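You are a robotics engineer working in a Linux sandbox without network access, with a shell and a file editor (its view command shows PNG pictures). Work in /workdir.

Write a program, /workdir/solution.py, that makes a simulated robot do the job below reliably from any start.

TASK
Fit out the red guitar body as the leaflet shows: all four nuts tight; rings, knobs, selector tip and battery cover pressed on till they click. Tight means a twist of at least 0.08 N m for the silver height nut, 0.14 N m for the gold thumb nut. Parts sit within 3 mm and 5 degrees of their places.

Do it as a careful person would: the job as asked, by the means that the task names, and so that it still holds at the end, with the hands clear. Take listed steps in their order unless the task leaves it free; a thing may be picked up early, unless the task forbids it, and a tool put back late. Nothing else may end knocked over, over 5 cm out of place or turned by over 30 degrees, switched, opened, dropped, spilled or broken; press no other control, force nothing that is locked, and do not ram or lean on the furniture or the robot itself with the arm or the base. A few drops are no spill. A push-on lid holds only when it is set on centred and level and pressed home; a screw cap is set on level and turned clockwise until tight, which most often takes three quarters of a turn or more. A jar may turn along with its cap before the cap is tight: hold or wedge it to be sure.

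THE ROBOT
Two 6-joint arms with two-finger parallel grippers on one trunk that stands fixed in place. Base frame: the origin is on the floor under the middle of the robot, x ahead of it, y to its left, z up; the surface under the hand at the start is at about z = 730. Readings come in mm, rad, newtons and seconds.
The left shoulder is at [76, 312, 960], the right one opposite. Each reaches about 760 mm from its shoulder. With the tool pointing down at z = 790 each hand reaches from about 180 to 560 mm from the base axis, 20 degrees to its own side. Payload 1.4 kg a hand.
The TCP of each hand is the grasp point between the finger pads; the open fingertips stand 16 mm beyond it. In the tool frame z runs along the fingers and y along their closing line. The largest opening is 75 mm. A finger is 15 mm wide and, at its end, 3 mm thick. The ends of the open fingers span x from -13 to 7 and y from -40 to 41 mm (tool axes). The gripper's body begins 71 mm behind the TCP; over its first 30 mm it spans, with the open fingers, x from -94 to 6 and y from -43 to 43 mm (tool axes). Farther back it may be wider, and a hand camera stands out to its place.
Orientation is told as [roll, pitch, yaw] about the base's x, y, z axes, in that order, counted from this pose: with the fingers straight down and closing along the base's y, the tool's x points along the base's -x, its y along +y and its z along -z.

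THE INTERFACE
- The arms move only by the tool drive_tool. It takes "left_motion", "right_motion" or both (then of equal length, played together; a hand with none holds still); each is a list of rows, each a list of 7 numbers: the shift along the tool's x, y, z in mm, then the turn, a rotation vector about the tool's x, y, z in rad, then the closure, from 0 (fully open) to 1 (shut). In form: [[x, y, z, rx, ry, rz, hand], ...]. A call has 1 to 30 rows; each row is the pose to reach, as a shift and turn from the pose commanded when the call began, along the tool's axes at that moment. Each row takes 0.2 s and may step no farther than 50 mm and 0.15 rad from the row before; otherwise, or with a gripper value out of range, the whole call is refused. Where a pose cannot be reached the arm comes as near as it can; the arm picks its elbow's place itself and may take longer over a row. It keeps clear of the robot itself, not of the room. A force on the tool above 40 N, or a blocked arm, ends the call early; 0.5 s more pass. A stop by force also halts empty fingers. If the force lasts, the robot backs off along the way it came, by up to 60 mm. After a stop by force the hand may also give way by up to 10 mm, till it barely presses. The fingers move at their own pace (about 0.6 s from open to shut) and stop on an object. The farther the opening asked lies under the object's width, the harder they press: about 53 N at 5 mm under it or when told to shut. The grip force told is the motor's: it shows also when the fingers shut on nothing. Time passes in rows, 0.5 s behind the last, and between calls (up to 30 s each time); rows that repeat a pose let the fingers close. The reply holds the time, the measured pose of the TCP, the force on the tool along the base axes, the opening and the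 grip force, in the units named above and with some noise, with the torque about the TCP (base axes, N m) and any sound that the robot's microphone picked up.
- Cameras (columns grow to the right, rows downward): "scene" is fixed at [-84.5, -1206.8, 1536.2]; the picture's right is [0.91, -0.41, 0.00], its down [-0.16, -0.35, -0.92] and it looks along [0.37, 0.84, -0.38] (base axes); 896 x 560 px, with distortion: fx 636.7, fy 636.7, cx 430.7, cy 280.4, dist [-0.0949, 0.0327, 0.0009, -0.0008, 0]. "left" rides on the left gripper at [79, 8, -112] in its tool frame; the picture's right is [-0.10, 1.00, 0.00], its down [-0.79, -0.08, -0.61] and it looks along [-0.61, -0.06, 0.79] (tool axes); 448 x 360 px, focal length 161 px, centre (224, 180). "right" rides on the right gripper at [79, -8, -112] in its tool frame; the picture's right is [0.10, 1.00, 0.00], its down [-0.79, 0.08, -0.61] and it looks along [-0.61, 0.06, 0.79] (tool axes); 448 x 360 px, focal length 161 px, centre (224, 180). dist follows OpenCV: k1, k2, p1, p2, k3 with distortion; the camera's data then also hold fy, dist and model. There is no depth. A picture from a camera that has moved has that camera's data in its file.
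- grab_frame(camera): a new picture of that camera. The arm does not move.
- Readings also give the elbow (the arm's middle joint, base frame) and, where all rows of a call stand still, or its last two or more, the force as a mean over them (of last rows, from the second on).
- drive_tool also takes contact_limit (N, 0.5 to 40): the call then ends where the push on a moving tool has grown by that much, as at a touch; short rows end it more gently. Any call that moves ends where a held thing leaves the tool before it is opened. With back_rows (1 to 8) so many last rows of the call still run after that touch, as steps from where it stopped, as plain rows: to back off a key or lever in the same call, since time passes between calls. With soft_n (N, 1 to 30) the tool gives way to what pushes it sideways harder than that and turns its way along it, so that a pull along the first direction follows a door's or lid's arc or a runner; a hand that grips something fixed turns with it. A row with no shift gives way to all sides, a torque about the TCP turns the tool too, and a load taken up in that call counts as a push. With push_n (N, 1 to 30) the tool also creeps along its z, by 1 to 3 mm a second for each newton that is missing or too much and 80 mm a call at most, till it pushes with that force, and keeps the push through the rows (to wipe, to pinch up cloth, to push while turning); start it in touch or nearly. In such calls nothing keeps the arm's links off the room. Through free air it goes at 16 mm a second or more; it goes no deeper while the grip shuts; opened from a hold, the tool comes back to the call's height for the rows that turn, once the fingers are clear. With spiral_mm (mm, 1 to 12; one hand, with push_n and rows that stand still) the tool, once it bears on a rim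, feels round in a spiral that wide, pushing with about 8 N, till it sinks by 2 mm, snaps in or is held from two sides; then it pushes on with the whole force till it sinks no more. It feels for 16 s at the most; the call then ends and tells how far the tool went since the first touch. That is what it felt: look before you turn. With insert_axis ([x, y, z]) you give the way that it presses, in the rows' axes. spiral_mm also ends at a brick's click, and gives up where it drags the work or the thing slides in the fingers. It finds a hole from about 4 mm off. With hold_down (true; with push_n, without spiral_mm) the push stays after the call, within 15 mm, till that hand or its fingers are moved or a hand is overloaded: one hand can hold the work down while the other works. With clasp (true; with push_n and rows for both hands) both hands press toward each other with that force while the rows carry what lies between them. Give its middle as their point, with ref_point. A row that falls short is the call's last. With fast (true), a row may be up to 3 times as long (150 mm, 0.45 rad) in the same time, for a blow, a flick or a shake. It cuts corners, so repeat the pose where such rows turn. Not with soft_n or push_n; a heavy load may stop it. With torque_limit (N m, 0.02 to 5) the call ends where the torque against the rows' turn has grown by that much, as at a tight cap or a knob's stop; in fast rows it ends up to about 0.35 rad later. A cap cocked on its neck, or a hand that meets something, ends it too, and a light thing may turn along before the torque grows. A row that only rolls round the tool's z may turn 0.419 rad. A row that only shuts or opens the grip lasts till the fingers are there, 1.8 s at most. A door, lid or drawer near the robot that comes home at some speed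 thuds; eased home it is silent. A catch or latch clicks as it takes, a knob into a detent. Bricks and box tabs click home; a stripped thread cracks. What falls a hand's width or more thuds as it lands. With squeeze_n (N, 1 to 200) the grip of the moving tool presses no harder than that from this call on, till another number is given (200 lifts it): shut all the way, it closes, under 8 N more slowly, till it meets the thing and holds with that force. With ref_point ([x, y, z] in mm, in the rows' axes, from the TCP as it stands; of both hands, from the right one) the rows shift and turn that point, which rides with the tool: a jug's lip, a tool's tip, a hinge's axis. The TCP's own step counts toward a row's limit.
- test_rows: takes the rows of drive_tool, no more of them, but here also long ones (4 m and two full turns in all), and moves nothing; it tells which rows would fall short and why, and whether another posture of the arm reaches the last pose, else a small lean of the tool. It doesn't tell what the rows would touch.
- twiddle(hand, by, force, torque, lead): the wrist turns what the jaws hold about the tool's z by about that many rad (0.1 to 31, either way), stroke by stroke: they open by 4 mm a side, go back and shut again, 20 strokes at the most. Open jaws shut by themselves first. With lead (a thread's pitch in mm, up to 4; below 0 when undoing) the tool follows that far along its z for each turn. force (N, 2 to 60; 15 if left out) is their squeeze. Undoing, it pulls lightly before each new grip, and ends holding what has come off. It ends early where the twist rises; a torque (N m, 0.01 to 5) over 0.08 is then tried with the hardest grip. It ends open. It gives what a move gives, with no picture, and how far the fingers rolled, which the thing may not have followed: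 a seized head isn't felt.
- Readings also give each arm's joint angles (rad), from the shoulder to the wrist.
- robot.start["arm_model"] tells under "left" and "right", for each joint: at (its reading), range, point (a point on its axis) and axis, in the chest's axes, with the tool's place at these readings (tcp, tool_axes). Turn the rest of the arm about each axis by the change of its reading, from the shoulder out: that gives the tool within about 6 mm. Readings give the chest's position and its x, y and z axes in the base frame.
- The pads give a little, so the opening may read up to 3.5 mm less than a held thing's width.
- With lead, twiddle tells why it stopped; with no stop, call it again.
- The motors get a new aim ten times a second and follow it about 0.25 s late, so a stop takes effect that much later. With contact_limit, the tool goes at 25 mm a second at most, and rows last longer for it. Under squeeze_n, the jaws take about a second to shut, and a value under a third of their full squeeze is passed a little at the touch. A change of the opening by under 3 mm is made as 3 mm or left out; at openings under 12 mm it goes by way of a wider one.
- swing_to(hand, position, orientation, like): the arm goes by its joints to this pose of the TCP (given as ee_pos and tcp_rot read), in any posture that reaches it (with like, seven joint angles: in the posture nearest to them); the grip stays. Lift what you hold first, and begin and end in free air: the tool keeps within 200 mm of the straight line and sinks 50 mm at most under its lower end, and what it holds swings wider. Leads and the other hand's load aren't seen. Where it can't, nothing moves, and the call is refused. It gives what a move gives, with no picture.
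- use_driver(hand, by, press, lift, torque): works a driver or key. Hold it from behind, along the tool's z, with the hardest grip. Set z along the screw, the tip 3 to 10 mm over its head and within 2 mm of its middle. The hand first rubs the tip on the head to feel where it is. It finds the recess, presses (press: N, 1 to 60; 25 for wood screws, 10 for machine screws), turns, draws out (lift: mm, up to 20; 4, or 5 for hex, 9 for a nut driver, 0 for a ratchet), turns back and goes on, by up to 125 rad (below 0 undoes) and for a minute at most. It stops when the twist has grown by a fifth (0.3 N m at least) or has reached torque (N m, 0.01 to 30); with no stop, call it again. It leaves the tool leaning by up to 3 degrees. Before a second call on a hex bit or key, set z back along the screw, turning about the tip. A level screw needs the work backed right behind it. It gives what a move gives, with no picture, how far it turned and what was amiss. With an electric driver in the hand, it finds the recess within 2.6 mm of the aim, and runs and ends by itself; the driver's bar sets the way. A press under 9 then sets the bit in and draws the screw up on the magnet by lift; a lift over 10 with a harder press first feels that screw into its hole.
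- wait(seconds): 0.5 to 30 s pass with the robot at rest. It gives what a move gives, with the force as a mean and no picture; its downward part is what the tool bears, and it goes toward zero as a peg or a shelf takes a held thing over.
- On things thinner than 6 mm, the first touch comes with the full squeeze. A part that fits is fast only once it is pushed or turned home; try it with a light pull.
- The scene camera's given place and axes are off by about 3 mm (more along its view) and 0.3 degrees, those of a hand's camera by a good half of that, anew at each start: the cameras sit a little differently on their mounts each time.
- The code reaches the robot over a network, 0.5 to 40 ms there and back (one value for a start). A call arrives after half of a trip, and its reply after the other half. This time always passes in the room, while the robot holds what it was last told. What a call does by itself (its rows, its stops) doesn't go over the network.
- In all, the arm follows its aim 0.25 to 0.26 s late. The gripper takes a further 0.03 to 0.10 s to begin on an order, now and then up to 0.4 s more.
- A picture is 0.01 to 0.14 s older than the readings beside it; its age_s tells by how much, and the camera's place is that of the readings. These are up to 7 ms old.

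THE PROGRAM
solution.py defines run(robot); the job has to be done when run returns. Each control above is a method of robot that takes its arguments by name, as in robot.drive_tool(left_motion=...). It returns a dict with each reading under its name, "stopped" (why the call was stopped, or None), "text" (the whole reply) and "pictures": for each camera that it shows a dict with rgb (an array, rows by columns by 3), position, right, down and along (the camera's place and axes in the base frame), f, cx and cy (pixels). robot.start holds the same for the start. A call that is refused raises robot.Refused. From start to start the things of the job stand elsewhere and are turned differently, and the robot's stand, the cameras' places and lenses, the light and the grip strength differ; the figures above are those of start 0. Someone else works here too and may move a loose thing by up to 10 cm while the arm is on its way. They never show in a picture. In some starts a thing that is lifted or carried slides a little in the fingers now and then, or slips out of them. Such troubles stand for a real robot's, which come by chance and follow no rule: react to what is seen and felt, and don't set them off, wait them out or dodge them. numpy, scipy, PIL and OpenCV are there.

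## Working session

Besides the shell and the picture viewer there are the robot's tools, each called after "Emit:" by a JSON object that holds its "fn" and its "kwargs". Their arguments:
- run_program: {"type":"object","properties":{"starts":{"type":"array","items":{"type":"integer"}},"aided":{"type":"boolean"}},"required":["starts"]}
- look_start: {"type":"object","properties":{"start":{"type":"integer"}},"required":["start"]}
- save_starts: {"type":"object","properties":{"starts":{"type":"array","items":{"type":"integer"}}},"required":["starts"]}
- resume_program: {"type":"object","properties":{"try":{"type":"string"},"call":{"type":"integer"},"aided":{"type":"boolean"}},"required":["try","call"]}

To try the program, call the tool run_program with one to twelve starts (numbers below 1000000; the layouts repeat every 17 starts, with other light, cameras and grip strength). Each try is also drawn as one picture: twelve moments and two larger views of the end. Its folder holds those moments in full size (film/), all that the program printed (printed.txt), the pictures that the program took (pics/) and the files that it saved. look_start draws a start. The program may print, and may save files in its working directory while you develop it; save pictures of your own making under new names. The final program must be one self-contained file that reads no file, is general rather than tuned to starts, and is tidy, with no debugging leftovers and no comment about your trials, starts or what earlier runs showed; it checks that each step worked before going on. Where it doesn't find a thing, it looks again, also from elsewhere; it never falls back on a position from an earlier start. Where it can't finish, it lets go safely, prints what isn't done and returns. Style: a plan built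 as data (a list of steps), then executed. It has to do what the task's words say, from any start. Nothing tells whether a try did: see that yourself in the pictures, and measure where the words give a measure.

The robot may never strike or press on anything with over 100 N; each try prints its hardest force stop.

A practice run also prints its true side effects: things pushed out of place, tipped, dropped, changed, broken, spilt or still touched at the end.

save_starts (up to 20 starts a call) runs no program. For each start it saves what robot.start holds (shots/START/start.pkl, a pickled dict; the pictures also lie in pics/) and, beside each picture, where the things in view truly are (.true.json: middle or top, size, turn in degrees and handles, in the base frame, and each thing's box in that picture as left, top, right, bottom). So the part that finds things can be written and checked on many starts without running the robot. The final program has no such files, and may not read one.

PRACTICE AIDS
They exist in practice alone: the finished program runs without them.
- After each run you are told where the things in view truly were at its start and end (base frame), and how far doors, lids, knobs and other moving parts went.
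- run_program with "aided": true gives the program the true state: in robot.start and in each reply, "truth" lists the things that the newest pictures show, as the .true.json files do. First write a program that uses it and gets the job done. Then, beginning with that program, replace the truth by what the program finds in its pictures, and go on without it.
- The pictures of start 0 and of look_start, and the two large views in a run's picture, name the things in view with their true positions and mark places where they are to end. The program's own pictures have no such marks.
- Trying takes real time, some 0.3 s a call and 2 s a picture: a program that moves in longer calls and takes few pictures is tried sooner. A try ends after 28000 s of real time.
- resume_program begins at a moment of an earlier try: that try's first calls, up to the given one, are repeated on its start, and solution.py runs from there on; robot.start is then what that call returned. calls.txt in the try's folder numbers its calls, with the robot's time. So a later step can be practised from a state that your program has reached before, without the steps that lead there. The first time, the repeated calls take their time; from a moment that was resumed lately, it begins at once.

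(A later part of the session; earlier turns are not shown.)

```bash
cd /workdir && cat dev/10_geom.py dev/40_arm.py
```

```text
import base64
import contextlib
import functools
import io
import itertools
import re
import zlib
from dataclasses import dataclass, field
from types import SimpleNamespace

import cv2
import numpy as np
from scipy.spatial import ConvexHull
from scipy.spatial.transform import Rotation

# ---------------------------------------------------------------- geometry

X, Y, Z = np.eye(3)
DOWN = np.diag([-1.0, 1.0, -1.0])  # tool axes with the fingers straight down


def unit(v):
    return v / (np.linalg.norm(v, axis=-1, keepdims=True) + 1e-12)


def cross(a, b):
    i, j = [1, 2, 0], [2, 0, 1]
    return a[..., i] * b[..., j] - a[..., j] * b[..., i]


def rot(vector):
    return cv2.Rodrigues(np.array(vector, float))[0]


def rotvec(R):
    return cv2.Rodrigues(np.ascontiguousarray(R, float))[0].ravel()


def frame(p=(0, 0, 0), R=np.eye(3)):
    T = np.eye(4)
    T[:3, :3], T[:3, 3] = R, p
    return T


def inv(T):
    return frame(-T[:3, :3].T @ T[:3, 3], T[:3, :3].T)


def apply(T, points):
    return np.asarray(points, float) @ T[:3, :3].T + T[:3, 3]


def nudge(T, twist):
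    """T shifted by twist[:3] and turned about its own origin by twist[3:], in world axes."""
    return frame(T[:3, 3] + twist[:3], rot(twist[3:]) @ T[:3, :3])


def twist_to(T, goal):
    return np.r_[goal[:3, 3] - T[:3, 3], rotvec(goal[:3, :3] @ T[:3, :3].T)]


def apart(a, b, lever=50.0):
    """How far two poses differ, with turns counted at this lever."""
    return np.linalg.norm(twist_to(a, b) * np.repeat([1, lever], 3))


def levelled(T, height):
    """T without its tilt, at this height."""
    return frame([*T[:2, 3], height], rot(np.arctan2(T[1, 0], T[0, 0]) * Z))


def carry(origin, other):
    """The matrix that turns a twist about one origin into the same motion about another."""
    M = np.eye(6)
    M[:3, 3:] = cross(np.eye(3), other - origin).T
    return M


def raised(T, height):
    return frame(T[:3, 3] + height * Z, T[:3, :3])


def angle(a, b):
    return float(np.arccos(np.clip(unit(a) @ unit(b), -1, 1)))


def turn_onto(a, b):
    """The least rotation that takes direction a to direction b."""
    axis = cross(a, b)
    if np.linalg.norm(axis) < 1e-9:
        axis = cross(a, X if abs(a[0]) < 0.9 else Y)
    return rot(unit(axis) * angle(a, b))


def spread(shift, turn):
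    """A diagonal pose covariance from standard deviations in mm and rad."""
    return np.diag(np.r_[np.broadcast_to(shift, 3), np.broadcast_to(turn, 3)] ** 2.0)


def in_axes(R, cov):
    """A pose covariance that is given in a frame's own axes, in the world's."""
    M = np.kron(np.eye(2), R)
    return M @ cov @ M.T


def circle(r, x=0.0, y=0.0, n=24):
    t = np.arange(n) * 2 * np.pi / n
    return np.c_[x + r * np.cos(t), y + r * np.sin(t)]


def rectangle(length, width, x=0.0, y=0.0, corner=0.0):
    signs = np.array([[1, 1], [-1, 1], [-1, -1], [1, -1]])
    centres = signs * [length / 2 - corner, width / 2 - corner] + [x, y]
    if not corner:
        return centres
    t = np.arange(4)[:, None] * np.pi / 2 + np.linspace(0, np.pi / 2, 4)
    return (centres[:, None] + corner * np.stack([np.cos(t), np.sin(t)], -1)).reshape(-1, 2)


def at_height(outline, z):
    return np.c_[outline, np.full(len(outline), float(z))]


class Solid:
    """A convex body: its corners and its bounding planes."""

    def __init__(self, points):
        self.hull = ConvexHull(points)
        self.corners = np.asarray(points, float)[self.hull.vertices]
        self.planes = np.unique(self.hull.equations.round(5), axis=0)
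        self.middle = self.corners.mean(0)
        self.radius = np.linalg.norm(self.corners - self.middle, axis=1).max()

    def blocks(self, points, eye):
        """Which lines of sight from the eye to these points pass through the body."""
        a = points @ self.planes[:, :3].T + self.planes[:, 3]
        b = (self.planes[:, :3] @ eye + self.planes[:, 3]) - a
        t = -a / np.where(np.abs(b) < 1e-9, 1e-9, b)
        enter = np.where(b < 0, t, 0).max(1)
        leave = np.where(b >= 0, t, 1).min(1)
        return (leave - enter) * np.linalg.norm(eye - points, axis=1) > 0.5

    def gap(self, points):
        """A lower bound of each point's distance from the body; negative inside."""
        return (points @ self.planes[:, :3].T + self.planes[:, 3]).max(-1)


class Shape:
    """Convex solids, and samples along the edges that a picture of them may show.

    A sample is a row: point, direction, the normals of the two faces, whether it shows
    only as an outline, weight, and whether it is a pocket's rim (dark inside).
    """

    def __init__(self, step=2.5):
        self.step, self.solids, self.edges = step, [], np.zeros((0, 15))

    def line(self, a, b, n1, n2, smooth=False, weight=1.0, rim=False):
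        length = np.linalg.norm(b - a)
        n = max(1, round(length / self.step))
        points = a + (b - a) * ((np.arange(n) + 0.5) / n)[:, None]
        rest = np.r_[unit(b - a), n1, n2, smooth, weight * length / n / self.step, rim]
        self.edges = np.vstack([self.edges, np.c_[points, np.tile(rest, (n, 1))]])
        return self

    def solid(self, *layers, weight=1.0):
        """Add the convex hull of (outline, height) layers."""
        body = Solid(np.vstack([at_height(*layer) for layer in layers]))
        self.solids.append(body)
        hull = body.hull
        for i, j in np.ndindex(hull.neighbors.shape):
            k = hull.neighbors[i, j]
            n1, n2 = hull.equations[i, :3], hull.equations[k, :3]
            if weight and k > i and n1 @ n2 < 0.9999:
                a, b = hull.points[np.delete(hull.simplices[i], j)]
                self.line(a, b, n1, n2, n1 @ n2 > 0.6, weight)
        return self

    def prism(self, outline, low, high, weight=1.0):
        return self.solid((outline, low), (outline, high), weight=weight)

    def lathe(self, *profile, x=0.0, y=0.0, weight=1.0):
        """Add a turned body from (radius, height) pairs."""
        n = 24 if max(r for r, _ in profile) > 4 else 12
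        return self.solid(*[(circle(r, x, y, n), z) for r, z in profile], weight=weight)

    def mark(self, outline, z, side=1, weight=1.0, rim=False):
        """Add a closed line on a face that looks up (side 1) or down (side -1)."""
        points = at_height(outline, z)
        for a, b in zip(points, np.roll(points, -1, 0)):
            self.line(a, b, side * Z, side * Z, False, weight, rim)
        return self

    def rounded(self, inset):
        """Draw the edges in a little, as they show on a body whose edges are rounded."""
        n1, n2 = self.edges[:, 6:9], self.edges[:, 9:12]
        alike = (n1 * n2).sum(1, keepdims=True)
        self.edges[:, :3] -= inset * (n1 + n2) / (1 + alike) * (alike < 0.9999)
        return self

    def corners(self):
        return np.vstack([body.corners for body in self.solids])

    def skin(self, n):
        """About n even samples of the surface: points, and normals as long as the area that each stands for."""
        faces = np.vstack([body.hull.points[body.hull.simplices] for body in self.solids])
        normals = np.vstack([body.hull.equations[:, :3] for body in self.solids])
        area = np.cumsum(np.linalg.norm(cross(faces[:, 1] - faces[:, 0], faces[:, 2] - faces[:, 0]), axis=1)) / 2
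        k = np.arange(n)[:, None] + 0.5
        i = np.searchsorted(area, k[:, 0] / n * area[-1])
        u, v = np.sqrt(k * 0.7549 % 1), k * 0.5698 % 1
        points = (1 - u) * faces[i, 0] + u * (1 - v) * faces[i, 1] + u * v * faces[i, 2]
        outside = self.gap(points + 0.3 * normals[i]) > 0
        return points[outside], normals[i][outside] * area[-1] / n

    def blocks(self, points, eye):
        hidden = np.zeros(len(points), bool)
        for body in self.solids:
            near = np.linalg.norm(cross(unit(points - eye), body.middle - eye), axis=1) < body.radius
            hidden[near] |= body.blocks(points[near], eye)
        return hidden

    def gap(self, points):
        return np.min([body.gap(points) for body in self.solids], 0)

    def seen_from(self, eye):
        """The edge samples that an eye at this place in the shape's own frame can see."""
        e = self.edges
        sight = unit(eye - e[:, :3])
        f1, f2 = (sight * e[:, 6:9]).sum(1), (sight * e[:, 9:12]).sum(1)
        e = e[np.where(e[:, 12] > 0, f1 * f2 < 0, np.maximum(f1, f2) > 0.12)]
        return e[~self.blocks(e[:, :3] + 0.5 * (e[:, 6:9] + e[:, 9:12]), eye)]

    def outline_only(self):
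        shape = Shape()
        shape.edges = self.edges
        return shape


# ---------------------------------------------------------------- the arms

JOINTS = [0, 1, 3, 4, 5, 6]  # the readings of the six real joints
FRICTION = np.array([6, 25, 15, 12, 9, 10]) * 1e-3  # how far each joint trails its command


def read_pose(reply, side):
    roll, pitch, yaw = reply[side + "_tcp_rot"]
    return frame(reply[side + "_ee_pos"], rot(yaw * Z) @ rot(pitch * Y) @ rot(roll * X) @ DOWN)


class Chain:
    """The kinematics of one arm: a turning shoulder, three joints in one plane, and a wrist."""

    def __init__(self, start, side):
        model = start["arm_model"][side]
        self.low, self.high = np.array(model["range"])[JOINTS].T
        self.points = np.array(model["point"])[JOINTS] + start["chest position"]
        self.axes = unit(np.array(model["axis"])[JOINTS])
        self.tool = frame(np.add(model["tcp"], start["chest position"]), np.array(model["tool_axes"]).T)
        self.tool, axes, self.points = self.links(-np.array(model["at"])[JOINTS])
        self.axes, self.tool[:3, :3] = axes.round(), self.tool[:3, :3].round()
        self.mirror, self.shoulder = -self.axes[0, 2], self.points[0]
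        self.points[:, 1] = self.shoulder[1]
        self.points[4] = self.points[5] = self.points[3] + Z * (self.points[4, 2] - self.points[3, 2])
        self.wrist = apply(inv(self.tool), self.points[4]) * [1, 0, 1]
        self.tool[:3, 3] = self.points[4] - self.tool[:3, :3] @ self.wrist

    def links(self, q):
        """The tool's pose, and each joint's axis and place."""
        R, t, axes, points = np.eye(3), np.zeros(3), [], []
        for axis, point, turn in zip(self.axes, self.points, q):
            axes.append(R @ axis)
            points.append(R @ point + t)
            R = R @ rot(axis * turn)
            t = points[-1] - R @ point
        return frame(t, R) @ self.tool, np.array(axes), np.array(points)

    def forward(self, q):
        return self.links(q)[0]

    def jacobian(self, q, origin=None):
        T, axes, points = self.links(q)
        return np.vstack([cross(axes, (T[:3, 3] if origin is None else origin) - points).T, axes.T])

    def inverse(self, T):
        """The joint angles for one pose or many; NaN where it is too far or too near."""
        offset, upper, fore, hand = np.diff(self.points[:5], axis=0)
        wrist = T[..., :3, :3] @ self.wrist + T[..., :3, 3] - self.shoulder
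        azimuth = np.arctan2(wrist[..., 1], wrist[..., 0])
        c, s = np.cos(azimuth)[..., None], np.sin(azimuth)[..., None]
        out, side, up = c * T[..., 0, :3] + s * T[..., 1, :3], c * T[..., 1, :3] - s * T[..., 0, :3], T[..., 2, :3]
        pitch = np.arctan2(out[..., 2], up[..., 2]) % (2 * np.pi)
        swing = np.arccos(np.clip(-self.mirror * side[..., 2], -1, 1))
        u = np.cos(pitch)[..., None] * out - np.sin(pitch)[..., None] * up
        roll = self.mirror * np.arctan2(u[..., 1], u[..., 0])
        r = np.hypot(wrist[..., 0], wrist[..., 1]) - offset[0] - hand[2] * np.sin(pitch)
        z = wrist[..., 2] - offset[2] - hand[2] * np.cos(pitch)
        a, b = np.linalg.norm(upper), np.linalg.norm(fore)
        cosine = (r * r + z * z - a * a - b * b) / (2 * a * b)
        bend = np.arccos(np.where(np.abs(cosine) <= 1, cosine, np.nan))
        lift = np.arctan2(r, z) - np.arctan2(b * np.sin(bend), a + b * np.cos(bend))
        elbow = bend - np.arctan2(fore[0], fore[2])
        return np.stack([-self.mirror * azimuth, lift, elbow, pitch - lift - elbow, swing, roll], -1)

    def room(self, q):
        """How far (rad) these angles stay from the joints' limits and from a straight elbow."""
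        low = np.maximum(self.low, [-1.3, -9, 0.55, -9, 0.5, -9])
        high = np.minimum(self.high, [1.3, 9, 9, 9, 2.6, 9])
        return np.nan_to_num(np.minimum(q - low, high - q), nan=-1).min(-1)

    def gravity(self, q):
        """Roughly the weight's torque (N m) about each joint."""
        T, axes, points = self.links(q)
        masses = [(1.3, points[2], 2), (1.0, points[3], 3), (0.9, apply(T, [-44, 0, -125]), 6)]
        return sum(-0.00981 * m * cross(axes, p - points)[:, 2] * (np.arange(6) < n) for m, p, n in masses)


def camera_pose(picture):
    axes = np.c_[picture["right"], picture["down"], picture["along"]]
    return frame(picture["position"], rot(rotvec(axes)))


class Geometry:
    """Where a hand and its camera truly are over the guitar body, given what the motors read.

    The unknowns are the pose of the robot's base, each joint's offset and sag, the first
    joint's play and the tool's seat. They are learnt from sightings of the body and the board.
    """

    SPREAD = np.r_[0.01, [0.03] * 2, [0.05] * 3, 0.002, 0.002, 0.008, 0.01, 0.1, [0.3] * 3, [0.002] * 3]
    USUAL = np.r_[np.zeros(6), 0.001, 0, 0.01, 0.02, -0.5, np.zeros(6)]
    BASE_SPREAD = np.array([30, 30, 3, 0.01, 0.01, 0.1])

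    def __init__(self, start, side):
        self.chain = Chain(start, side)
        self.mount = inv(read_pose(start, side)) @ camera_pose(start["pictures"][side])
        self.reset(frame([0, 0, BODY_Z]))

    def reset(self, body):
        """Start anew from a rough pose of the body in the base frame."""
        self.body, self.rough, self.errors, self.sightings = body, body, self.USUAL.copy(), []
        self.cov = np.diag(np.r_[self.BASE_SPREAD, self.SPREAD] ** 2)

    def basis(self, q, lag=0.0):
        return np.c_[np.eye(6), np.diag(self.chain.gravity(q))[:, 1:5], np.eye(6)[:, 0] * lag]

    def seat(self):
        return frame(self.errors[11:14], rot(self.errors[14:]))

    def tool(self, q, lag=0.0):
        return inv(self.body) @ self.chain.forward(q + self.basis(q, lag) @ self.errors[:11]) @ self.seat()

    def rough_joints(self, goals):
        """About the readings for each of these tool poses."""
        return self.chain.inverse(self.body @ goals) - self.errors[:6]

    def joints(self, goal):
        """The readings at which the tool is truly at the goal."""
        q = self.chain.inverse(self.body @ goal @ inv(self.seat()))
        return q - self.basis(q - self.errors[:6]) @ self.errors[:11] if np.isfinite(q).all() else q

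    def slope(self, q, lag, origin):
        """How the unknowns shift and turn a frame at this origin that rides with the hand."""
        basis, T = self.basis(q, lag), self.tool(q, lag)
        back = np.kron(np.eye(2), self.body[:3, :3].T)
        joints = back @ self.chain.jacobian(q + basis @ self.errors[:11], apply(self.body, origin))
        seat = carry(T[:3, 3], origin) @ np.kron(np.eye(2), T[:3, :3])
        wobble = joints * [8e-4, 8e-4, 8e-4, 2e-3, 2e-3, 2e-3]
        return np.c_[-carry(np.zeros(3), origin) @ back, joints @ basis, seat], wobble @ wobble.T + spread(0.2, 5e-4)

    def doubt(self, q, lag, origin=np.zeros(3)):
        """The covariance of where the hand's camera sees a frame at the origin."""
        J, noise = self.slope(q, lag, origin)
        return J @ self.cov @ J.T + noise

    def learn(self, q, lag, camera, result, play):
        """Take in a fit of marks that have this play to a picture that was taken to be from this camera pose."""
        noise = self.slope(q, lag, np.zeros(3))[1] + play
        weight = result.information @ np.linalg.inv(np.eye(6) + noise @ result.information)
        self.sightings.append((q, lag, inv(camera) @ result.pose, weight))
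        stiffness = np.r_[self.BASE_SPREAD, self.SPREAD] ** -2
        for _ in range(2):
            A = np.diag(stiffness)
            b = stiffness * np.r_[twist_to(self.body, self.rough), self.USUAL - self.errors]
            for q, lag, seen, weight in self.sightings:
                miss = twist_to(np.eye(4), self.tool(q, lag) @ self.mount @ seen)
                J = self.slope(q, lag, np.zeros(3))[0]
                weight = weight / max(1, miss @ weight @ miss / 12) ** 0.5
                A, b = A + J.T @ weight @ J, b - J.T @ weight @ miss
            self.cov = np.linalg.inv(A)
            step = self.cov @ b
            self.body, self.errors = nudge(self.body, step[:6]), self.errors + step[6:]

    def fit_mount(self, pictures, width):
        """Find the camera's place on the hand from the outline of the open fingers."""
        pieces = [(shape.outline_only(), T) for shape, T in hand_pieces(width)[:2]]
        views = [View(picture, self.mount) for picture in pictures]
        result = fit(views, pieces, np.eye(4), spread(1.7, 0.002), (7, 5, 3, 2))
        if result.score > 0.5:
            self.mount = inv(result.pose) @ self.mount
```

```bash
cd /workdir && cat dev/45_hand.py dev/50_body.py
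```

```text
# ---------------------------------------------------------------- driving a hand

SAFE_Z = 56.0  # over the body's top face, nothing of the job stands this high
PARKED = np.array([-0.75, 0.05, 1.75, 1.35, 1.57, 0.0])
SHAKE = FRICTION * [1, 1, -1, 1, 1, 1]
USUAL_TRIM = np.array([0, -4, -6, 1, 0, 0]) * 1e-3
STIFFNESS = np.array([80, 80, 80, 10, 10, 10]) * 1e3  # N mm per rad
HAND_CORNERS = np.array([[x, y, z] for x, z in ((7, 16), (-6, 16), (-94, -71), (100, -100)) for y in (-40, 40)], float)


class Trouble(Exception):
    """A step did not go as it should."""


class Hand:
    """One arm with its gripper and camera. Poses are the true ones, in the guitar body's frame."""

    def __init__(self, robot, side):
        self.robot, self.side = robot, side
        self.geometry = Geometry(robot.start, side)
        self.chain, self.given_mount = self.geometry.chain, self.geometry.mount
        self.opening, self.load, self.hold = FULL_OPENING, None, None
        self.clicks, self.ground = 0, None
        self.bias = np.eye(4)  # what the last picture added to the pose that the geometry gives
        self.take(robot.start)
        self.aim, self.trim = self.q, USUAL_TRIM

    def take(self, reply):
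        self.reply = reply
        self.q = self.chain.inverse(read_pose(reply, self.side))
        self.width = reply[self.side + "_width"]
        self.listen(reply)

    def listen(self, reply):
        self.clicks += bool(re.search("heard:.*(snap|click)", reply.get("text", "")))
        note(tag="text", text=extra(reply.get("text", "")))

    @property
    def lag(self):
        return float(np.clip(self.aim[0] - self.q[0], -0.008, 0.008))

    @property
    def pose(self):
        return self.bias @ self.geometry.tool(self.q, self.lag)

    @property
    def shoulder(self):
        return apply(inv(self.geometry.body), self.chain.shoulder)

    def joints(self, goal):
        """The joint angles for a pose; at the end of the arm's reach the tool leans a little to get there."""
        axis = unit(cross(goal[:3, 3] - self.shoulder, Z))
        for lean in np.arange(0, 0.3, 0.005):
            q = self.geometry.joints(inv(self.bias) @ nudge(goal, np.r_[0, 0, 0, lean * axis]))
            if q[2] > 0.49 and self.chain.room(q) > -0.1:
                return np.clip(q, self.chain.low + 0.035, self.chain.high - 0.035)
        raise Trouble("a pose was out of reach")

    def play(self, path, **options):
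        """Run through these joint angles, one a row. False if the robot stopped on the way."""
        closure = 1 - self.opening / FULL_OPENING
        for i in range(0, len(path), 24):
            back = inv(self.chain.forward(self.aim))
            steps = [back @ self.chain.forward(q) for q in path[i:i + 24]]
            rows = [[*T[:3, 3].tolist(), *rotvec(T[:3, :3]).tolist(), closure] for T in steps]
            self.take(self.robot.drive_tool(**{self.side + "_motion": rows}, **options))
            self.aim = path[i + len(rows) - 1]
            if self.reply["stopped"] or "out of reach" in self.reply["text"]:
                self.relax()
                return False
        return True

    def relax(self):
        """Command the pose that the hand is in, so that it presses on nothing."""
        self.aim, side = self.q, self.side
        with contextlib.suppress(self.robot.Refused):
            self.take(self.robot.swing_to(hand=side, position=self.reply[side + "_ee_pos"],
                                          orientation=self.reply[side + "_tcp_rot"],
                                          like=self.reply[side + "_joint angles"]))

    def grip(self, opening, **options):
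        self.opening = float(np.clip(opening, 0, FULL_OPENING))
        return self.play([self.aim], **options)

    def paced(self, path, step=40.0, turn=0.11):
        """Rows along a path of joint angles from the present aim, with a gentle start and end."""
        path = np.array([self.aim, *path])
        poses = [self.chain.forward(q) for q in path]
        moves = np.array([twist_to(a, b) for a, b in zip(poses, poses[1:])])
        cost = np.maximum(np.linalg.norm(moves[:, :3], axis=1) / step, np.linalg.norm(moves[:, 3:], axis=1) / turn)
        done = np.r_[0, np.cumsum(cost + 1e-6)]
        n = int(np.ceil(done[-1])) + 1
        share = np.cumsum(np.minimum(np.minimum(np.arange(n) + 0.5, n - 0.5 - np.arange(n)), 1))
        return list(np.array([np.interp(share / share[-1] * done[-1], done, column) for column in path.T]).T)

    def line(self, start, goal, n=6):
        twist = twist_to(start, goal)
        return [self.joints(nudge(start, twist * t)) for t in np.linspace(0, 1, n + 1)[1:]]

    def lowest(self, T):
        points = HAND_CORNERS if self.load is None else np.vstack([HAND_CORNERS, apply(self.hold, self.load.kind.corners)])
        return apply(T, points)[:, 2].min()

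    def headroom(self, T, floor=SAFE_Z):
        """How far the hand at this pose stays over a floor and over the things that stand fixed on the bench."""
        above = self.ground.clearance(self.geometry, T[None], self.opening)[1, 0] if self.ground else np.inf
        return min(self.lowest(T) - floor, above)

    def travel(self, goal, rest=2):
        """Go through free air, high over the work; the goal is a pose or joint angles."""
        far = goal.ndim == 1 or np.linalg.norm(twist_to(self.pose, goal) * [1, 1, 0, 60, 60, 60]) > 30
        if far:
            self.bias = np.eye(4)
        end, path = goal if goal.ndim == 1 else self.joints(goal), []
        for q in np.linspace(self.aim, end, 13 * far):
            T = self.geometry.tool(q)
            with contextlib.suppress(Trouble):
                path.append(q if self.headroom(T) > 0 else self.joints(raised(T, -self.headroom(T))))
        if not self.play(self.paced(path + [end]) + [end] * rest):
            raise Trouble("the arm was stopped on its way")
        if far and rest:
            self.relax()

    def rise(self, height):
        self.glide(raised(self.pose, height), shake=0, step=8)

    def glide(self, goal, force=None, shake=1.0, step=5.0):
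        """Go straight to a pose, leading each joint by its friction, and shake the joints to rest on it."""
        start = self.pose
        way = twist_to(start, goal)
        n = int(np.ceil(max(np.linalg.norm(way[:3]) / step, np.linalg.norm(way[3:]) / 0.06)))
        line = np.array([self.q, *self.line(start, goal, n)])
        path = list(line[1:] + FRICTION * np.clip(np.diff(line, axis=0) * n / 0.002, -1, 1))
        if shake:
            path += [line[-1] + shake * s * SHAKE for s in np.repeat([1.1, -1.0, 0.9, -0.8], 2)] + [line[-1]]
        lead = self.trim + (0 if force is None else self.strain(force))
        if not self.play(self.in_rows([q + lead for q in path + path[-1:] * (0 if shake else 2)])):
            raise Trouble("the hand was stopped")
        return twist_to(goal, self.pose)

    def settle(self, goal, within=0.8, step=10.0):
        """Come to rest on a pose in free air, learning what the joints fall short by."""
        for i in range(4):
            miss = self.glide(goal, shake=1.3 if i else 1.1, step=step)
            self.trim = np.clip(self.trim + 0.6 * (self.joints(goal) - self.q), -FRICTION, FRICTION)
            if np.linalg.norm(miss[:3] * [1, 1, 0.5]) < within:
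                break

    def rates(self):
        """How the TCP moves with each joint."""
        return self.geometry.body[:3, :3].T @ self.chain.jacobian(self.q)[:3]

    def dip(self, depth):
        """Go down (or up) a little by the shoulder alone, which alone keeps its line in spite of the friction."""
        turn, aim = -depth / self.rates()[2, 1], self.aim.copy()
        aim[1] = self.q[1] + self.trim[1] + np.sign(turn) * FRICTION[1]
        if not self.play([aim + share * turn * np.eye(6)[1] for share in (0, 0.33, 0.67, 1)]):
            raise Trouble("the hand was stopped")

    def over(self, goal, height):
        """The pose from which a dip by this height ends on the goal."""
        way = self.rates()[:, 1]
        return frame(goal[:3, 3] + way * height / way[2], goal[:3, :3])

    def circle(self, start, centre, turn, force=0.0, **options):
        """Turn the tool about the upright line through the centre, from the start pose. False if it was stopped."""
        n = int(abs(turn) / 0.11) + 1
        about = [frame(centre, rot(t * Z)) @ frame(-centre) for t in np.linspace(0, turn, n + 1)]
        line = np.array([self.joints(T @ start) for T in about])
        path = line + FRICTION * np.clip(np.gradient(line, axis=0) / 0.004, -1, 1) + self.trim
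        if force:
            path += [self.strain(-force * Z, apply(inv(start), centre), q) for q in line]
        return self.play(self.in_rows(path), **options)

    def wiggle(self, force=2.0, size=3.0, rows=12):
        """Push down with the shoulder and the elbow, and stir the wrist so that the load slides into a hole."""
        strain = self.strain(-force * Z)
        aim = self.q + self.trim + strain + FRICTION * np.sign(strain) * [0, 1, 0, 0, 0, 0]
        turns = np.arange(rows) * np.pi / 2.5
        stir = size * np.sin(np.linspace(0.5, np.pi, rows))[:, None] ** 0.5 * FRICTION
        stir *= np.c_[np.zeros((rows, 3)), np.cos(turns), np.sin(turns), 0.7 * np.cos(1.6 * turns)]
        self.play(self.in_rows(aim + stir))

    def strain(self, force, point=None, q=None):
        """How far each joint's command has to lead so that a point of the tool pushes with this force."""
        q = self.q if q is None else q
        point = point if point is not None else np.zeros(3) if self.load is None else self.hold[:3, 3]
        jacobian = self.chain.jacobian(q, apply(self.chain.forward(q), point))[:3]
        return jacobian.T @ (self.geometry.body[:3, :3] @ force) / STIFFNESS

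    def press(self, force, point=None):
        """Push straight down with a force that grows and fades; gives the force that was read."""
        rest, strain = self.q + self.trim, self.strain(-force * Z, point)
        if not self.play(self.in_rows([rest + strain * s for s in (*np.linspace(0, 1, 7)[1:], 1, 1)])):
            return np.inf
        felt = np.linalg.norm(self.reply[self.side + "_ft_force"])
        say(f"    press {force} {reading(self)}")
        self.play(self.in_rows([rest + strain * s for s in (0.7, 0.35, 0, 0)]))
        return felt

    def in_rows(self, path):
        """The path, with steps that are too long for a row cut up."""
        rows, last = [], self.aim
        for q in path:
            move = twist_to(self.chain.forward(last), self.chain.forward(q))
            n = int(max(np.linalg.norm(move[:3]) / 42, np.linalg.norm(move[3:]) / 0.13)) + 1
            rows += list(np.linspace(last, q, n + 1)[1:])
            last = q
        return rows

    def look(self):
        reply = self.robot.grab_frame(camera=self.side)
        picture = reply["pictures"][self.side]
        self.listen(reply)
        self.q, self.bias = self.chain.inverse(camera_pose(picture) @ inv(self.given_mount)), np.eye(4)
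        T = self.pose
        pieces = hand_pieces(self.width) + ([(self.load.kind.shape, self.hold)] if self.load else [])
        view = View(picture, T @ self.geometry.mount, [(shape, T @ local) for shape, local in pieces])
        view.tool = T
        return view

    def gaze(self, target, distance, tilt, turn=0.0, lean=0.0):
        """The tool pose from which the camera sees the target clear of the fingers."""
        out = target - self.shoulder
        R = rot(np.arctan2(out[1], out[0]) * Z) @ rot(lean * X) @ rot(-tilt * Y) @ rot(turn * Z) @ DOWN
        return frame(target - R @ (self.geometry.mount[:3, 3] + distance * unit(np.array([-0.17, 0, 1]))), R)

    def reachable_gaze(self, target, distance, tilt=0.0, turn=0.0, lean=0.0, floor=SAFE_Z):
        """The gaze nearest to the one asked that the arm can take, or None."""
        for more in (0, 0.15, -0.15, 0.3, -0.3, 0.45, 0.6, 0.75, 0.9):
            for farther in (0, 25, 50, 80):
                T = self.gaze(target, distance + farther, tilt + more, turn, lean)
                if self.chain.room(self.geometry.rough_joints(T)) > 0.08 and self.headroom(T, floor) > 0:
                    return T
        return None


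# ---------------------------------------------------------------- finding the guitar body


def spot_body(view):
    """The pose of the red body's outline in a picture, in the frame of the camera's pose."""
    cell, half = 4.0, 52
    rgb = view.pixels
    red = np.where((rgb[..., 0] > 1.7 * rgb[..., 1:].max(2)) & (rgb[..., 0] > 45), 1, -1).astype(np.float32)
    xs, ys = np.meshgrid(np.arange(50, 1000, cell), np.arange(-550, 550, cell))
    ground = np.stack([xs, ys, np.full_like(xs, BODY_Z)], -1)
    plan = sample(red, view.project(ground)[0]) * view.shows(ground.reshape(-1, 3)).reshape(xs.shape)
    best = (0, None)
    for yaw in np.arange(72) * np.pi / 36:
        outline = (OUTLINE @ rot(yaw * Z)[:2, :2].T / cell + half).round().astype(np.int32)
        stencil = cv2.polylines(np.zeros((2 * half + 1,) * 2, np.float32), [outline], True, -1, 9)
        match = cv2.matchTemplate(plan.astype(np.float32), cv2.fillPoly(stencil, [outline], 1), cv2.TM_CCORR)
        _, score, _, (i, j) = cv2.minMaxLoc(match)
        if score / np.abs(stencil).sum() > best[0]:
            best = (score / np.abs(stencil).sum(), frame(ground[j + half, i + half], rot(yaw * Z)))
    return best[1] if best[0] > 0.3 else None


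def learn_from(hand, view, marks, screens=FIXTURES, expected=np.eye(4), play=0.0):
    """Fit marks to a picture, let the arm learn from it, and put the view and the hand into the marks' frame.

    Gives the marks' pose, or None if they were not made out; they are then taken to be as expected.
    """
    geometry, found = hand.geometry, None
    cov = geometry.doubt(hand.q, hand.lag) + play
    starts = [expected]
    if not geometry.sightings:
        starts = [frame([x, y, 0], rot(yaw * Z)) for x in (-12, 0, 12) for y in (-12, 0, 12) for yaw in (-0.07, 0, 0.07)]
    reaches = (8, 6, 4, 3, 2) if len(geometry.sightings) < 6 else (5, 3, 2)
    result = max((fit([view], marks, T, cov, reaches, expected, screens) for T in starts), key=lambda r: r.score * r.amount)
    note(tag="marks", score=result.score, amount=result.amount, pose=result.pose, play=np.ndim(play))
    if result.score > 0.5 and result.amount > (20 if geometry.sightings else 90):
        geometry.learn(hand.q, hand.lag, view.pose, result, play)
        change = hand.pose @ inv(view.tool)
        view.move(change)
        cov = geometry.doubt(hand.q, hand.lag) + play
        found = fit([view], marks, change @ result.pose, cov, (3, 2), expected, screens).pose
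    hand.bias = inv(expected if found is None else found)
    view.move(hand.bias)
    return found


def find_body(hand, marks):
    """Look for the body from one place after another, until its pockets are made out."""
    geometry = hand.geometry
    for x, y, distance in ((510, 0, 330), (510, 0, 260), (500, 150, 330), (500, -150, 330), (400, 0, 380), (620, 0, 380)):
        geometry.reset(frame([0, 0, BODY_Z]))
        goal = hand.reachable_gaze(np.array([x, y, 0.0]), distance, 0.3)
        if goal is None:
            continue
        hand.travel(goal, 4)
        view = hand.look()
        view.move(geometry.body)
        body = spot_body(view)
        if body is not None:
            geometry.reset(body)
            hand.travel(hand.reachable_gaze(np.array([-20.0, 0, 0]), 240, 0.3), 4)
            if learn_from(hand, hand.look(), marks) is not None:
                return
    raise Trouble("the guitar body was not found")
```

```bash
cd /workdir && cat dev/20_shapes.py dev/25_kinds.py
```

```text
# ---------------------------------------------------------------- the things of the job (mm)

TABLE_Z, BOARD_Z, BODY_Z = 730.0, 742.0, 778.0
SHAFT_X = 27.6


def pickup_shape():
    side = rectangle(37.3, 69.1, corner=2)
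    shape = Shape().solid((side, -11), (side, 11.6), (rectangle(35.3, 67.1, corner=1), 12.6))
    shape.prism(rectangle(34, 66), -13, -11, weight=0).mark(rectangle(36.3, 68.1), 12.7, weight=0.5)
    for x in (-9, 9):
        for y in (np.arange(6) - 2.5) * 10.2:
            shape.mark(circle(2.5, x, y, 6), 13.6, weight=0.6)
    return shape


def bar_shape(width, length, half, y, bore):
    shape = Shape().prism(rectangle(width, length), -half, half)
    return shape.mark(circle(bore, 0, y, 10), half).mark(circle(bore, 0, -y, 10), half).rounded(0.15)


def plate_shape():
    shape = Shape().prism(rectangle(92, 30, corner=9), -2, 1.3)
    for x in (-SHAFT_X, SHAFT_X):
        shape.lathe((8.5, -16.5), (10, -15), (10, -2), x=x, weight=0.5).lathe((5.3, 1.3), (5.3, 3), x=x, weight=0)
        shape.lathe((2.7, 1.3), (2.7, 13.6), (1, 16.5), x=x, weight=1.5)
    return shape.rounded(-0.1)


def selector_shape():
    shape = Shape(2).lathe((8.6, -21), (8.6, -6), weight=0.6).lathe((16, -6), (16, -5))
    return shape.lathe((7.5, -5), (7.5, 4.5)).lathe((1.8, 4.5), (1.8, 18.5), (0.7, 20.5), weight=1.5)


def battery_shape():
    shape = Shape().prism(rectangle(44.8, 25.4, -1.5), -8.5, 8.5)
    return shape.prism(rectangle(3, 18, 22.4), -3, 3, weight=0).rounded(0.35)


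def ring_shape():
    outer, inner = rectangle(52, 92), rectangle(39.6, 72.1)
    shape = Shape()
    shape.edges = Shape().prism(outer, -4, 4).mark(inner, 4).mark(inner, -4).rounded(0.25).edges
    for i in range(4):
        shape.prism(np.array([outer[i - 1], outer[i], inner[i], inner[i - 1]]), -4, 4, weight=0)
    return shape


def nut_shape(r, half, bore):
    shape = Shape(2).lathe((r, -half), (r, half))
    return shape.mark(circle(bore, n=10), half).mark(circle(bore, n=10), -half, -1).rounded(0.15)


def knob_shape():
    shape = Shape(2).lathe((10.6, -7.9), (10, 5.3), (8.6, 8.4)).lathe((10, -8.5), (10, -7.9), weight=0)
    return shape.mark(circle(8.5), 8.5, weight=1.5).mark(circle(3.2, n=10), -8.5, -1, weight=0.3)


def tip_shape():
    dome = [(5.9 * np.cos(t), 5 + 4.6 * np.sin(t)) for t in (0, 0.45, 0.9, 1.35)]
    return Shape(1.5).lathe((6, -9.5), *dome).mark(circle(2.1, n=10), -9.5, -1)


def cover_shape():
    shape = Shape().prism(rectangle(66, 58, corner=2.7), -4, -0.9)
    return shape.prism(rectangle(33, 11.2), -0.9, 9, weight=0.4).prism(rectangle(56, 48), -9, -4, weight=0).rounded(0.3)


def finger_shape(side):
    """One finger about the TCP, with its inner face at y = 0, and the outline that the camera sees."""
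    def section(front, back, outer, outer_back):
        return np.array([[front, 0], [front, outer], [back, outer_back], [back, 0]]) * [1, side]
    waist = (section(7, -22, 5.2, 3), -7)
    shape = Shape(2).solid((section(7, -5, 2, 2), 15.5), waist, weight=0)
    shape.solid(waist, (section(8, -80, 26, 12), -64), weight=0)
    facing = unit(np.array([0.6, 0, -0.8]))
    for nodes in ([[8.1, 0.7, 13.7], [6.8, 4.2, 3.5], [6.8, 5.2, -7.5], [7.7, 20.4, -47.5]],
                  [[-3.7, -0.4, 13.7], [-17, -0.4, -1.5], [-49.5, 1.9, -37.5]]):
        nodes = np.array(nodes) * [1, side, 1]
        for a, b in zip(nodes, nodes[1:]):
            shape.line(a, b, facing, facing)
    return shape


FINGERS = {side: finger_shape(side) for side in (-1, 1)}
PALM = Shape().prism(rectangle(104, 96, -42), -101, -60, weight=0).lathe((34, -240), (34, -101), x=-44, weight=0)


def hand_pieces(width):
    return [(FINGERS[side], frame([0, side * width / 2, 0])) for side in (-1, 1)] + [(PALM, np.eye(4))]


# The guitar body's frame lies in its top face, with x toward the neck.
OUTLINE = np.array([
    (-170, 0), (-167, 35), (-160, 66), (-144, 97), (-119, 118), (-91, 126), (-56, 124), (-35, 114), (-10, 97),
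    (10, 90), (30, 88), (50, 93), (81, 104), (116, 108), (147, 102), (167, 90), (172, 77), (162, 60), (131, 50),
    (111, 35), (106, 19), (106, -22), (94, -48), (107, -73), (107, -94), (93, -106), (71, -109), (40, -100),
    (15, -90), (-5, -87), (-30, -92), (-56, -106), (-81, -123), (-111, -126), (-137, -117), (-154, -97),
    (-165, -63), (-169, -30)], float)
BOARD, TABLE = rectangle(850, 330, 3.2, -20.1), rectangle(1400, 470, 0, 15)
LEAFLET_X, LEAFLET_Y, LEAFLET_SLOPE = 240, 198, 3.0  # the room that the leaflet takes as it leans behind the board
TAIL_X, TAIL_Y, TAIL_TOP = -126.5, 41.0, 25.0
BRIDGE_X, BRIDGE_Y, BRIDGE_TOP = -79.3, 37.0, 21.0
PICKUP_X = (-28.5, 47.6)
PLATE_AT, BATTERY_AT, SELECTOR_AT = (-94.0, -83.1), (-88.5, 88.0), (65.7, -78.2)


def pocket_shapes():
    """Each pocket's rim, and the hollow under it."""
    def pocket(rim, depth, *hollows):
        hollow = Shape()
        for outline in hollows or [rim]:
            hollow.prism(outline, -depth, 1, weight=0)
        return Shape(3).mark(rim, 0, rim=True), hollow
    corner = np.array([[49.5, 27.4], [21.2, 27.4], [21.2, 48]]) / 2
    half = np.vstack([corner, corner[::-1] * [-1, 1]])
    return {"silver pickup": pocket(rectangle(38.9, 70.9, PICKUP_X[0]), 14),
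            "black pickup": pocket(rectangle(38.9, 70.9, PICKUP_X[1]), 14),
            "plate": pocket(rectangle(79.2, 21.7, *PLATE_AT), 17),
            "battery": pocket(np.vstack([half, -half]) + BATTERY_AT, 22.5,
                              rectangle(49.5, 27.4, *BATTERY_AT), rectangle(21.2, 48, *BATTERY_AT)),
            "selector": pocket(circle(9.5, *SELECTOR_AT, 16), 18)}


class Body(Shape):
    """The guitar body, which hides what lies behind it or in it, except through its pockets."""

    def __init__(self):
        super().__init__()
        x, y = OUTLINE.T
        for part in (x <= -30, (x >= -35) & (x <= 50), (x >= 30) & (y > 0), (x >= 40) & (x <= 107) & (y < 95)):
            self.prism(OUTLINE[part], BOARD_Z - BODY_Z, -0.5, weight=0)

    def blocks(self, points, eye):
        hidden = super().blocks(points, eye)
        under = points[hidden]
        crossing = under + (eye - under) * (-under[:, 2:] / (eye[2] - under[:, 2:]))
        hidden[hidden] = np.min([hollow.gap(crossing) for hollow in HOLLOWS], 0) > 0
        return hidden


def posts_shape():
    shape = Shape(2)
    for x, y, top in ((TAIL_X, TAIL_Y, TAIL_TOP), (BRIDGE_X, BRIDGE_Y, BRIDGE_TOP)):
        for side in (-1, 1):
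            shape.lathe((2.2, 0), (2.2, top - 1.5), (1, top), x=x, y=side * y)
    return shape


POCKETS = {name: rim for name, (rim, _) in pocket_shapes().items()}
HOLLOWS = [hollow for _, hollow in pocket_shapes().values()]
BODY, POSTS = Body(), posts_shape()
BODY_PLAY = spread([1.5, 1.5, 0.05], [1e-4, 1e-4, 0.008])  # how far the body shifts between its pegs
BOARD_EDGE = Shape(10).mark(BOARD, BOARD_Z - BODY_Z, weight=0.7)
LEAFLET = Shape().solid((rectangle(2 * LEAFLET_X, 100, 0, LEAFLET_Y + 50), TABLE_Z - BODY_Z),
                        (rectangle(2 * LEAFLET_X, 10, 0, LEAFLET_Y + 95), 280), weight=0)
FIXTURES = [(BODY, np.eye(4)), (LEAFLET, np.eye(4))]


# ---------------------------------------------------------------- the parts and the ways to hold them

FULL_OPENING = 75.0
ROUND = 24  # so many turns about its axis stand for all those of a round part
PAD = np.array([[7, 16], [-7, 16], [-22, -10], [7, -10]], float)  # a finger's inner face (x, z)
LEANS = 48  # steps of the fingers' direction about the closing line
SIGHTS = unit(np.array([rot(2.4 * i * Z) @ [np.sqrt(1 - z * z), 0, z] for i, z in enumerate(np.linspace(-1, 1, 200))]))


def hand_points():
    """Points on the hand, how each moves with the opening and with the camera's side, and which are the fingertips'."""
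    finger = [(x, y, 16, 1) for x in (-7.5, -2.5, 2.5, 7) for y in (0, 2.5)]
    finger += [(x, y, z, 1) for back, outer, z in ((-10.5, 3.4, 11), (-13.5, 4, 6), (-17, 4.6, 0), (-22, 5.2, -7))
               for x in (back, 7) for y in (0, outer)]
    finger += [(x, y, z, 0) for back, outer, z in ((-36, 10, -21), (-50, 15, -35), (-92, 20, -50), (-92, 25, -64))
               for x, y in ((back, 0), (back, outer / 2), (back / 2, outer * 0.7), (8, 0), (8, outer))]
    points = [(x, side * y, z, side / 2, 0, tip) for x, y, z, tip in finger for side in (-1, 1)]
    body = [(x, -66) for x in (-94, -70, -45, -20, 8)] + [(-94, -101), (8, -101)]
    points += [(x, y, z, 0, 0, 0) for x, z in body for y in np.linspace(-44, 44, 6)]
    camera = ((58, -108), (72, -98), (88, -104), (100, -120))
    points += [(x, y, z, 0, 1, 0) for x, z in camera for y in (-15, 0, 15)]
    points += [(-44 + x, y, z, 0, 0, 0) for z in (-150, -230) for x, y in circle(36, n=6)]
    points = np.array(points, float)
    return points[:, :3], points[:, 3:4] * Y, points[:, 4:5] * Y, points[:, 5].astype(int)


HAND, HAND_OPENS, HAND_CAMERA, HAND_TIP = hand_points()


def hand_at(width, camera_y=0.0):
    return HAND + HAND_CAMERA * camera_y + HAND_OPENS * np.asarray(width, float)[..., None, None]


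@dataclass(eq=False)
class Pinch:
    """Two opposite sides of a part: the middle between them, the closing line, the width,
    and half of the line along which the pads should touch."""
    centre: tuple
    axis: np.ndarray
    width: float
    line: np.ndarray
    cost: float = 0.0
    final: bool = True  # whether the part can be fitted in this hold


@dataclass(eq=False)
class Kind:
    name: str
    shape: Shape
    pinches: list
    turns: int = 2  # how many turns about its z leave it the same
    two_sided: bool = False  # the same upside down
    topple: float = 0.0  # the slant (rad) from which it is sure to fall upright
    lies: tuple = (Z,)  # which of its axes may point up where it is found
    rests: tuple = (Z,)  # and which when it is set down
    count: int = 1

    def __post_init__(self):
        self.corners = self.shape.corners()
        self.skin, self.facing = self.shape.skin(300)
        self.area = np.maximum(self.facing @ unit(np.ones(3)), 0).sum()
        self.round = self.turns == ROUND
        self.radius = np.linalg.norm(self.corners[:, :2], axis=1).max()
        self.bottom, self.top = self.corners[:, 2].min(), self.corners[:, 2].max()
        alike = [rot(2 * np.pi * i / self.turns * Z) for i in range(self.turns)]
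        self.alike = np.array([frame(R=R) for R in alike + [R @ rot(np.pi * Y) for R in alike if self.two_sided]])

    def edge_sights(self):
        """For each way to look at the part, which of its edge samples it does not hide itself."""
        e = self.shape.edges
        return np.array([~self.shape.blocks(e[:, :3] + 0.7 * (e[:, 6:9] + e[:, 9:12]), 170 * way) for way in SIGHTS])

    def edge_length(self):
        return np.mean([self.shape.seen_from(170 * way)[:, 13].sum() for way in SIGHTS[::10]])

    def nearest(self, pose, other):
        """Of the poses that leave the part lying as it does, the one nearest to the other."""
        best = min(pose @ self.alike, key=lambda T: apart(T, other))
        return frame(pose[:3, 3], turn_onto(other[:3, 2], best[:3, 2]) @ other[:3, :3]) if self.round else best

    def pad_spots(self, pinch, R):
        """Where on the pads a pinch may lie, the best place for each height, with the length that they touch."""
        spots = np.array([[x, 0, z] for x in np.arange(-8, 14.0) for z in np.arange(0, 25.0)])
        across = cross(pinch.axis, unit(pinch.line))
        touch = np.linspace(-1, 1, 15)[:, None] * pinch.line + np.array([-2, 0, 2])[:, None, None] * across
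        edges = np.roll(PAD, -1, 0) - PAD
        inward = unit(np.c_[-edges[:, 1], edges[:, 0]])
        on_pad = (touch @ R + spots[:, None, None])[..., ::2] @ inward.T - (PAD * inward).sum(1)
        lengths = np.clip(on_pad.min(-1) + 0.5, 0, 1).mean(-1) * 2 * np.linalg.norm(pinch.line)
        held = np.minimum(0.7 * lengths.min(1) + 0.3 * lengths.mean(1), 12) - 0.03 * np.abs(spots[:, 0] - 1)
        best = set()
        for up in self.lies:
            either_way = self.two_sided or self.round and not up[2]
            if abs(up @ pinch.axis) < 0.5 and abs(up @ R[:, 2]) > 0.3 and (either_way or up @ R[:, 2] < 0):
                levels = (spots @ (up @ R) / max(1, self.top / 5)).round()
                best |= {np.where(levels == level, held, 0).argmax() for level in np.unique(levels[held > 2.5])}
        return [(spots[i], held[i]) for i in sorted(best)]

    def grasps(self):
        """The tool's poses in the part's frame, and for each its pinch, its lean and its cost."""
        poses, rows = [], []
        for (i, pinch), lean in itertools.product(enumerate(self.pinches), range(LEANS)):
            along = rot(2 * np.pi * lean / LEANS * pinch.axis) @ (-Z if abs(pinch.axis[2]) < 0.5 else X)
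            R = np.c_[cross(pinch.axis, along), pinch.axis, along]
            for spot, held in self.pad_spots(pinch, R):
                T = frame(pinch.centre - R @ spot, R)
                if self.shape.gap(apply(T, hand_at(pinch.width + 2) + 2 * Z)).min() > 0:
                    poses.append(T)
                    rows.append((i, lean, pinch.cost + 8 / held, pinch.width, pinch.final))
        pinch, lean, cost, width, final = np.array(rows).T
        return SimpleNamespace(poses=np.array(poses), pinch=pinch.astype(int), lean=lean.astype(int),
                               cost=cost, width=width, final=final > 0)

    def toppled(self):
        """For each slant, and each grasp of the part held so aslant, the like grasp of the upright part."""
        g, steps, found = self.grasps, round(self.topple * LEANS / (2 * np.pi)), {}
        for step, j in itertools.product(range(-steps, steps + 1), range(len(g.cost))):
            R = rot(2 * np.pi * step / LEANS * g.poses[j, :3, 1])
            place = resting(self, R, self.bottom * Z) @ g.poses[j, :, 3]
            like = (g.pinch == g.pinch[j]) & (g.lean == (g.lean[j] + step) % LEANS)
            far = np.where(like, np.abs(g.poses[:, 2, 3] - place[2]), np.inf)
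            found.setdefault(step, []).append(far.argmin() if like.any() else j)
        return found


def resting(kind, R, spot):
    """The pose in which a part that is turned so stands on a spot."""
    return frame(spot - (kind.corners @ R.T)[:, 2].min() * Z, R)


def wall_pinches(centre, axis, width, reach):
    along = cross(Z, axis)
    return [Pinch(centre * axis + s * along, side * axis, width, 4 * Z, 1, final=False)
            for s in (-reach, 0, reach) for side in (-1, 1)]


SIDES = (Z, X, -X)
PICKUP_PINCHES = [Pinch((0, 0, 3), X, 38, 10 * Z), Pinch((0, 0, 0), Y, 70, 12 * Z, 3),
                  Pinch((0, 0, 0), Z, 26, 12 * X, 1, final=False)]
TAILPIECE = Kind("tailpiece", bar_shape(18, 102, 6.5, 41, 3.8),
                 [Pinch((0, y, 0), X, 18, 6.5 * Z, abs(y) / 15, final=abs(y) < 30) for y in (0, -22, 22, -44, 44)]
                 + [Pinch((0, 0, 0), Z, 13, 9 * X, 1, final=False)], lies=SIDES + (-Z,), rests=SIDES)
HEIGHT_NUT = Kind("height nut", nut_shape(9.9, 4, 2.7),
                  [Pinch((0, 0, 0), Y, 20, 4 * Z), Pinch((0, 0, 0), Z, 8, 8 * X, 1, final=False)],
                  ROUND, True, 0.55, lies=(Z, X), rests=(Z, X), count=2)
BRIDGE = Kind("bridge", bar_shape(14, 92, 5, 37, 3.3),
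              [Pinch((0, y, 0), X, 14, 5 * Z, abs(y) / 15, final=abs(y) < 30) for y in (0, -20, 20, -40, 40)]
              + [Pinch((0, 0, 0), Z, 10, 7 * X, 1, final=False)], lies=SIDES + (-Z,), rests=SIDES)
THUMB_NUT = Kind("thumb nut", nut_shape(10.4, 6, 3.3),
                 [Pinch((0, 0, 0), Y, 21, 6 * Z), Pinch((0, 0, 0), Z, 12, 8 * X, 1, final=False)],
                 ROUND, True, 0.55, lies=(Z, X), rests=(Z, X), count=2)
SILVER_PICKUP, BLACK_PICKUP = (Kind(colour + " pickup", pickup_shape(), PICKUP_PINCHES, topple=0.4,
                                    lies=SIDES + (-Z,), rests=SIDES) for colour in ("silver", "black"))
RING = Kind("ring", ring_shape(),
            [Pinch((0, 0, 0), X, 52, 4 * Z), *wall_pinches(41, Y, 10, 9), *wall_pinches(22.9, X, 6.2, 24)], count=2)
BATTERY = Kind("battery", battery_shape(),
               [Pinch((0, 0, 0), Y, 26, 8.5 * Z), Pinch((0, 0, 0), X, 48, 8.5 * Z, 1),
                Pinch((0, 0, 0), Z, 17, 12 * Y, 1, final=False)], topple=0.4, lies=(Z, Y, -Y, -Z), rests=(Z, Y, -Y))
SELECTOR = Kind("selector", selector_shape(),
                [Pinch((0, 0, 0), Y, 15, 4.5 * Z), Pinch((0, 0, 12), Y, 3.6, 7 * Z, 2.5),
                 Pinch((0, 0, -5.5), Y, 32, 4 * Z, 3, final=False)], ROUND, lies=(Z, np.array([0.897, 0, 0.442])))
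PLATE = Kind("control plate", plate_shape(),
             [Pinch((x, 0, -0.3), Y, 30, 8 * X, abs(x) / 15, final=not x) for x in (0, -SHAFT_X, SHAFT_X)]
             + [Pinch((SHAFT_X, 0, 9), rot(turn * Z) @ X, 5.4, 5 * Z, 2, final=False) for turn in np.arange(8) * np.pi / 4],
             lies=(Z, Y, -Y), topple=0.3)
COVER = Kind("battery cover", cover_shape(),
             [Pinch((0, 0, 4), Y, 11.2, 5 * Z), Pinch((0, 0, 4), X, 33, 5 * Z, 0.5)], topple=0.4)
TIP = Kind("selector tip", tip_shape(), [Pinch((0, 0, -1.5), Y, 12, 7.5 * Z)], ROUND, topple=0.27,
           lies=(Z, X), rests=(Z, X))
KNOB = Kind("knob", knob_shape(), [Pinch((0, 0, -1), Y, 21, 7 * Z), Pinch((0, 0, 0), Z, 17, 8 * X, 1, final=False)],
            ROUND, topple=0.4, lies=(Z, X, -Z), rests=(Z, X), count=2)
KINDS = [TAILPIECE, HEIGHT_NUT, BRIDGE, THUMB_NUT, SILVER_PICKUP, BLACK_PICKUP, RING, BATTERY, SELECTOR, PLATE,
         COVER, TIP, KNOB]


@dataclass(eq=False)
class Part:
    kind: Kind
    pose: np.ndarray
    seen_at: float = np.inf  # from how far its pose was found
    fitted: bool = False
    seat: np.ndarray = None  # where a fitted part would be without any play
    turned: float = 0.0  # how far a nut has been turned on its post
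    clicked: bool = False

    @property
    def place(self):
        return self.pose[:3, 3]

    @property
    def upright(self):
        return (abs(self.pose[2, 2]) if self.kind.two_sided else self.pose[2, 2]) > 0.9995
```

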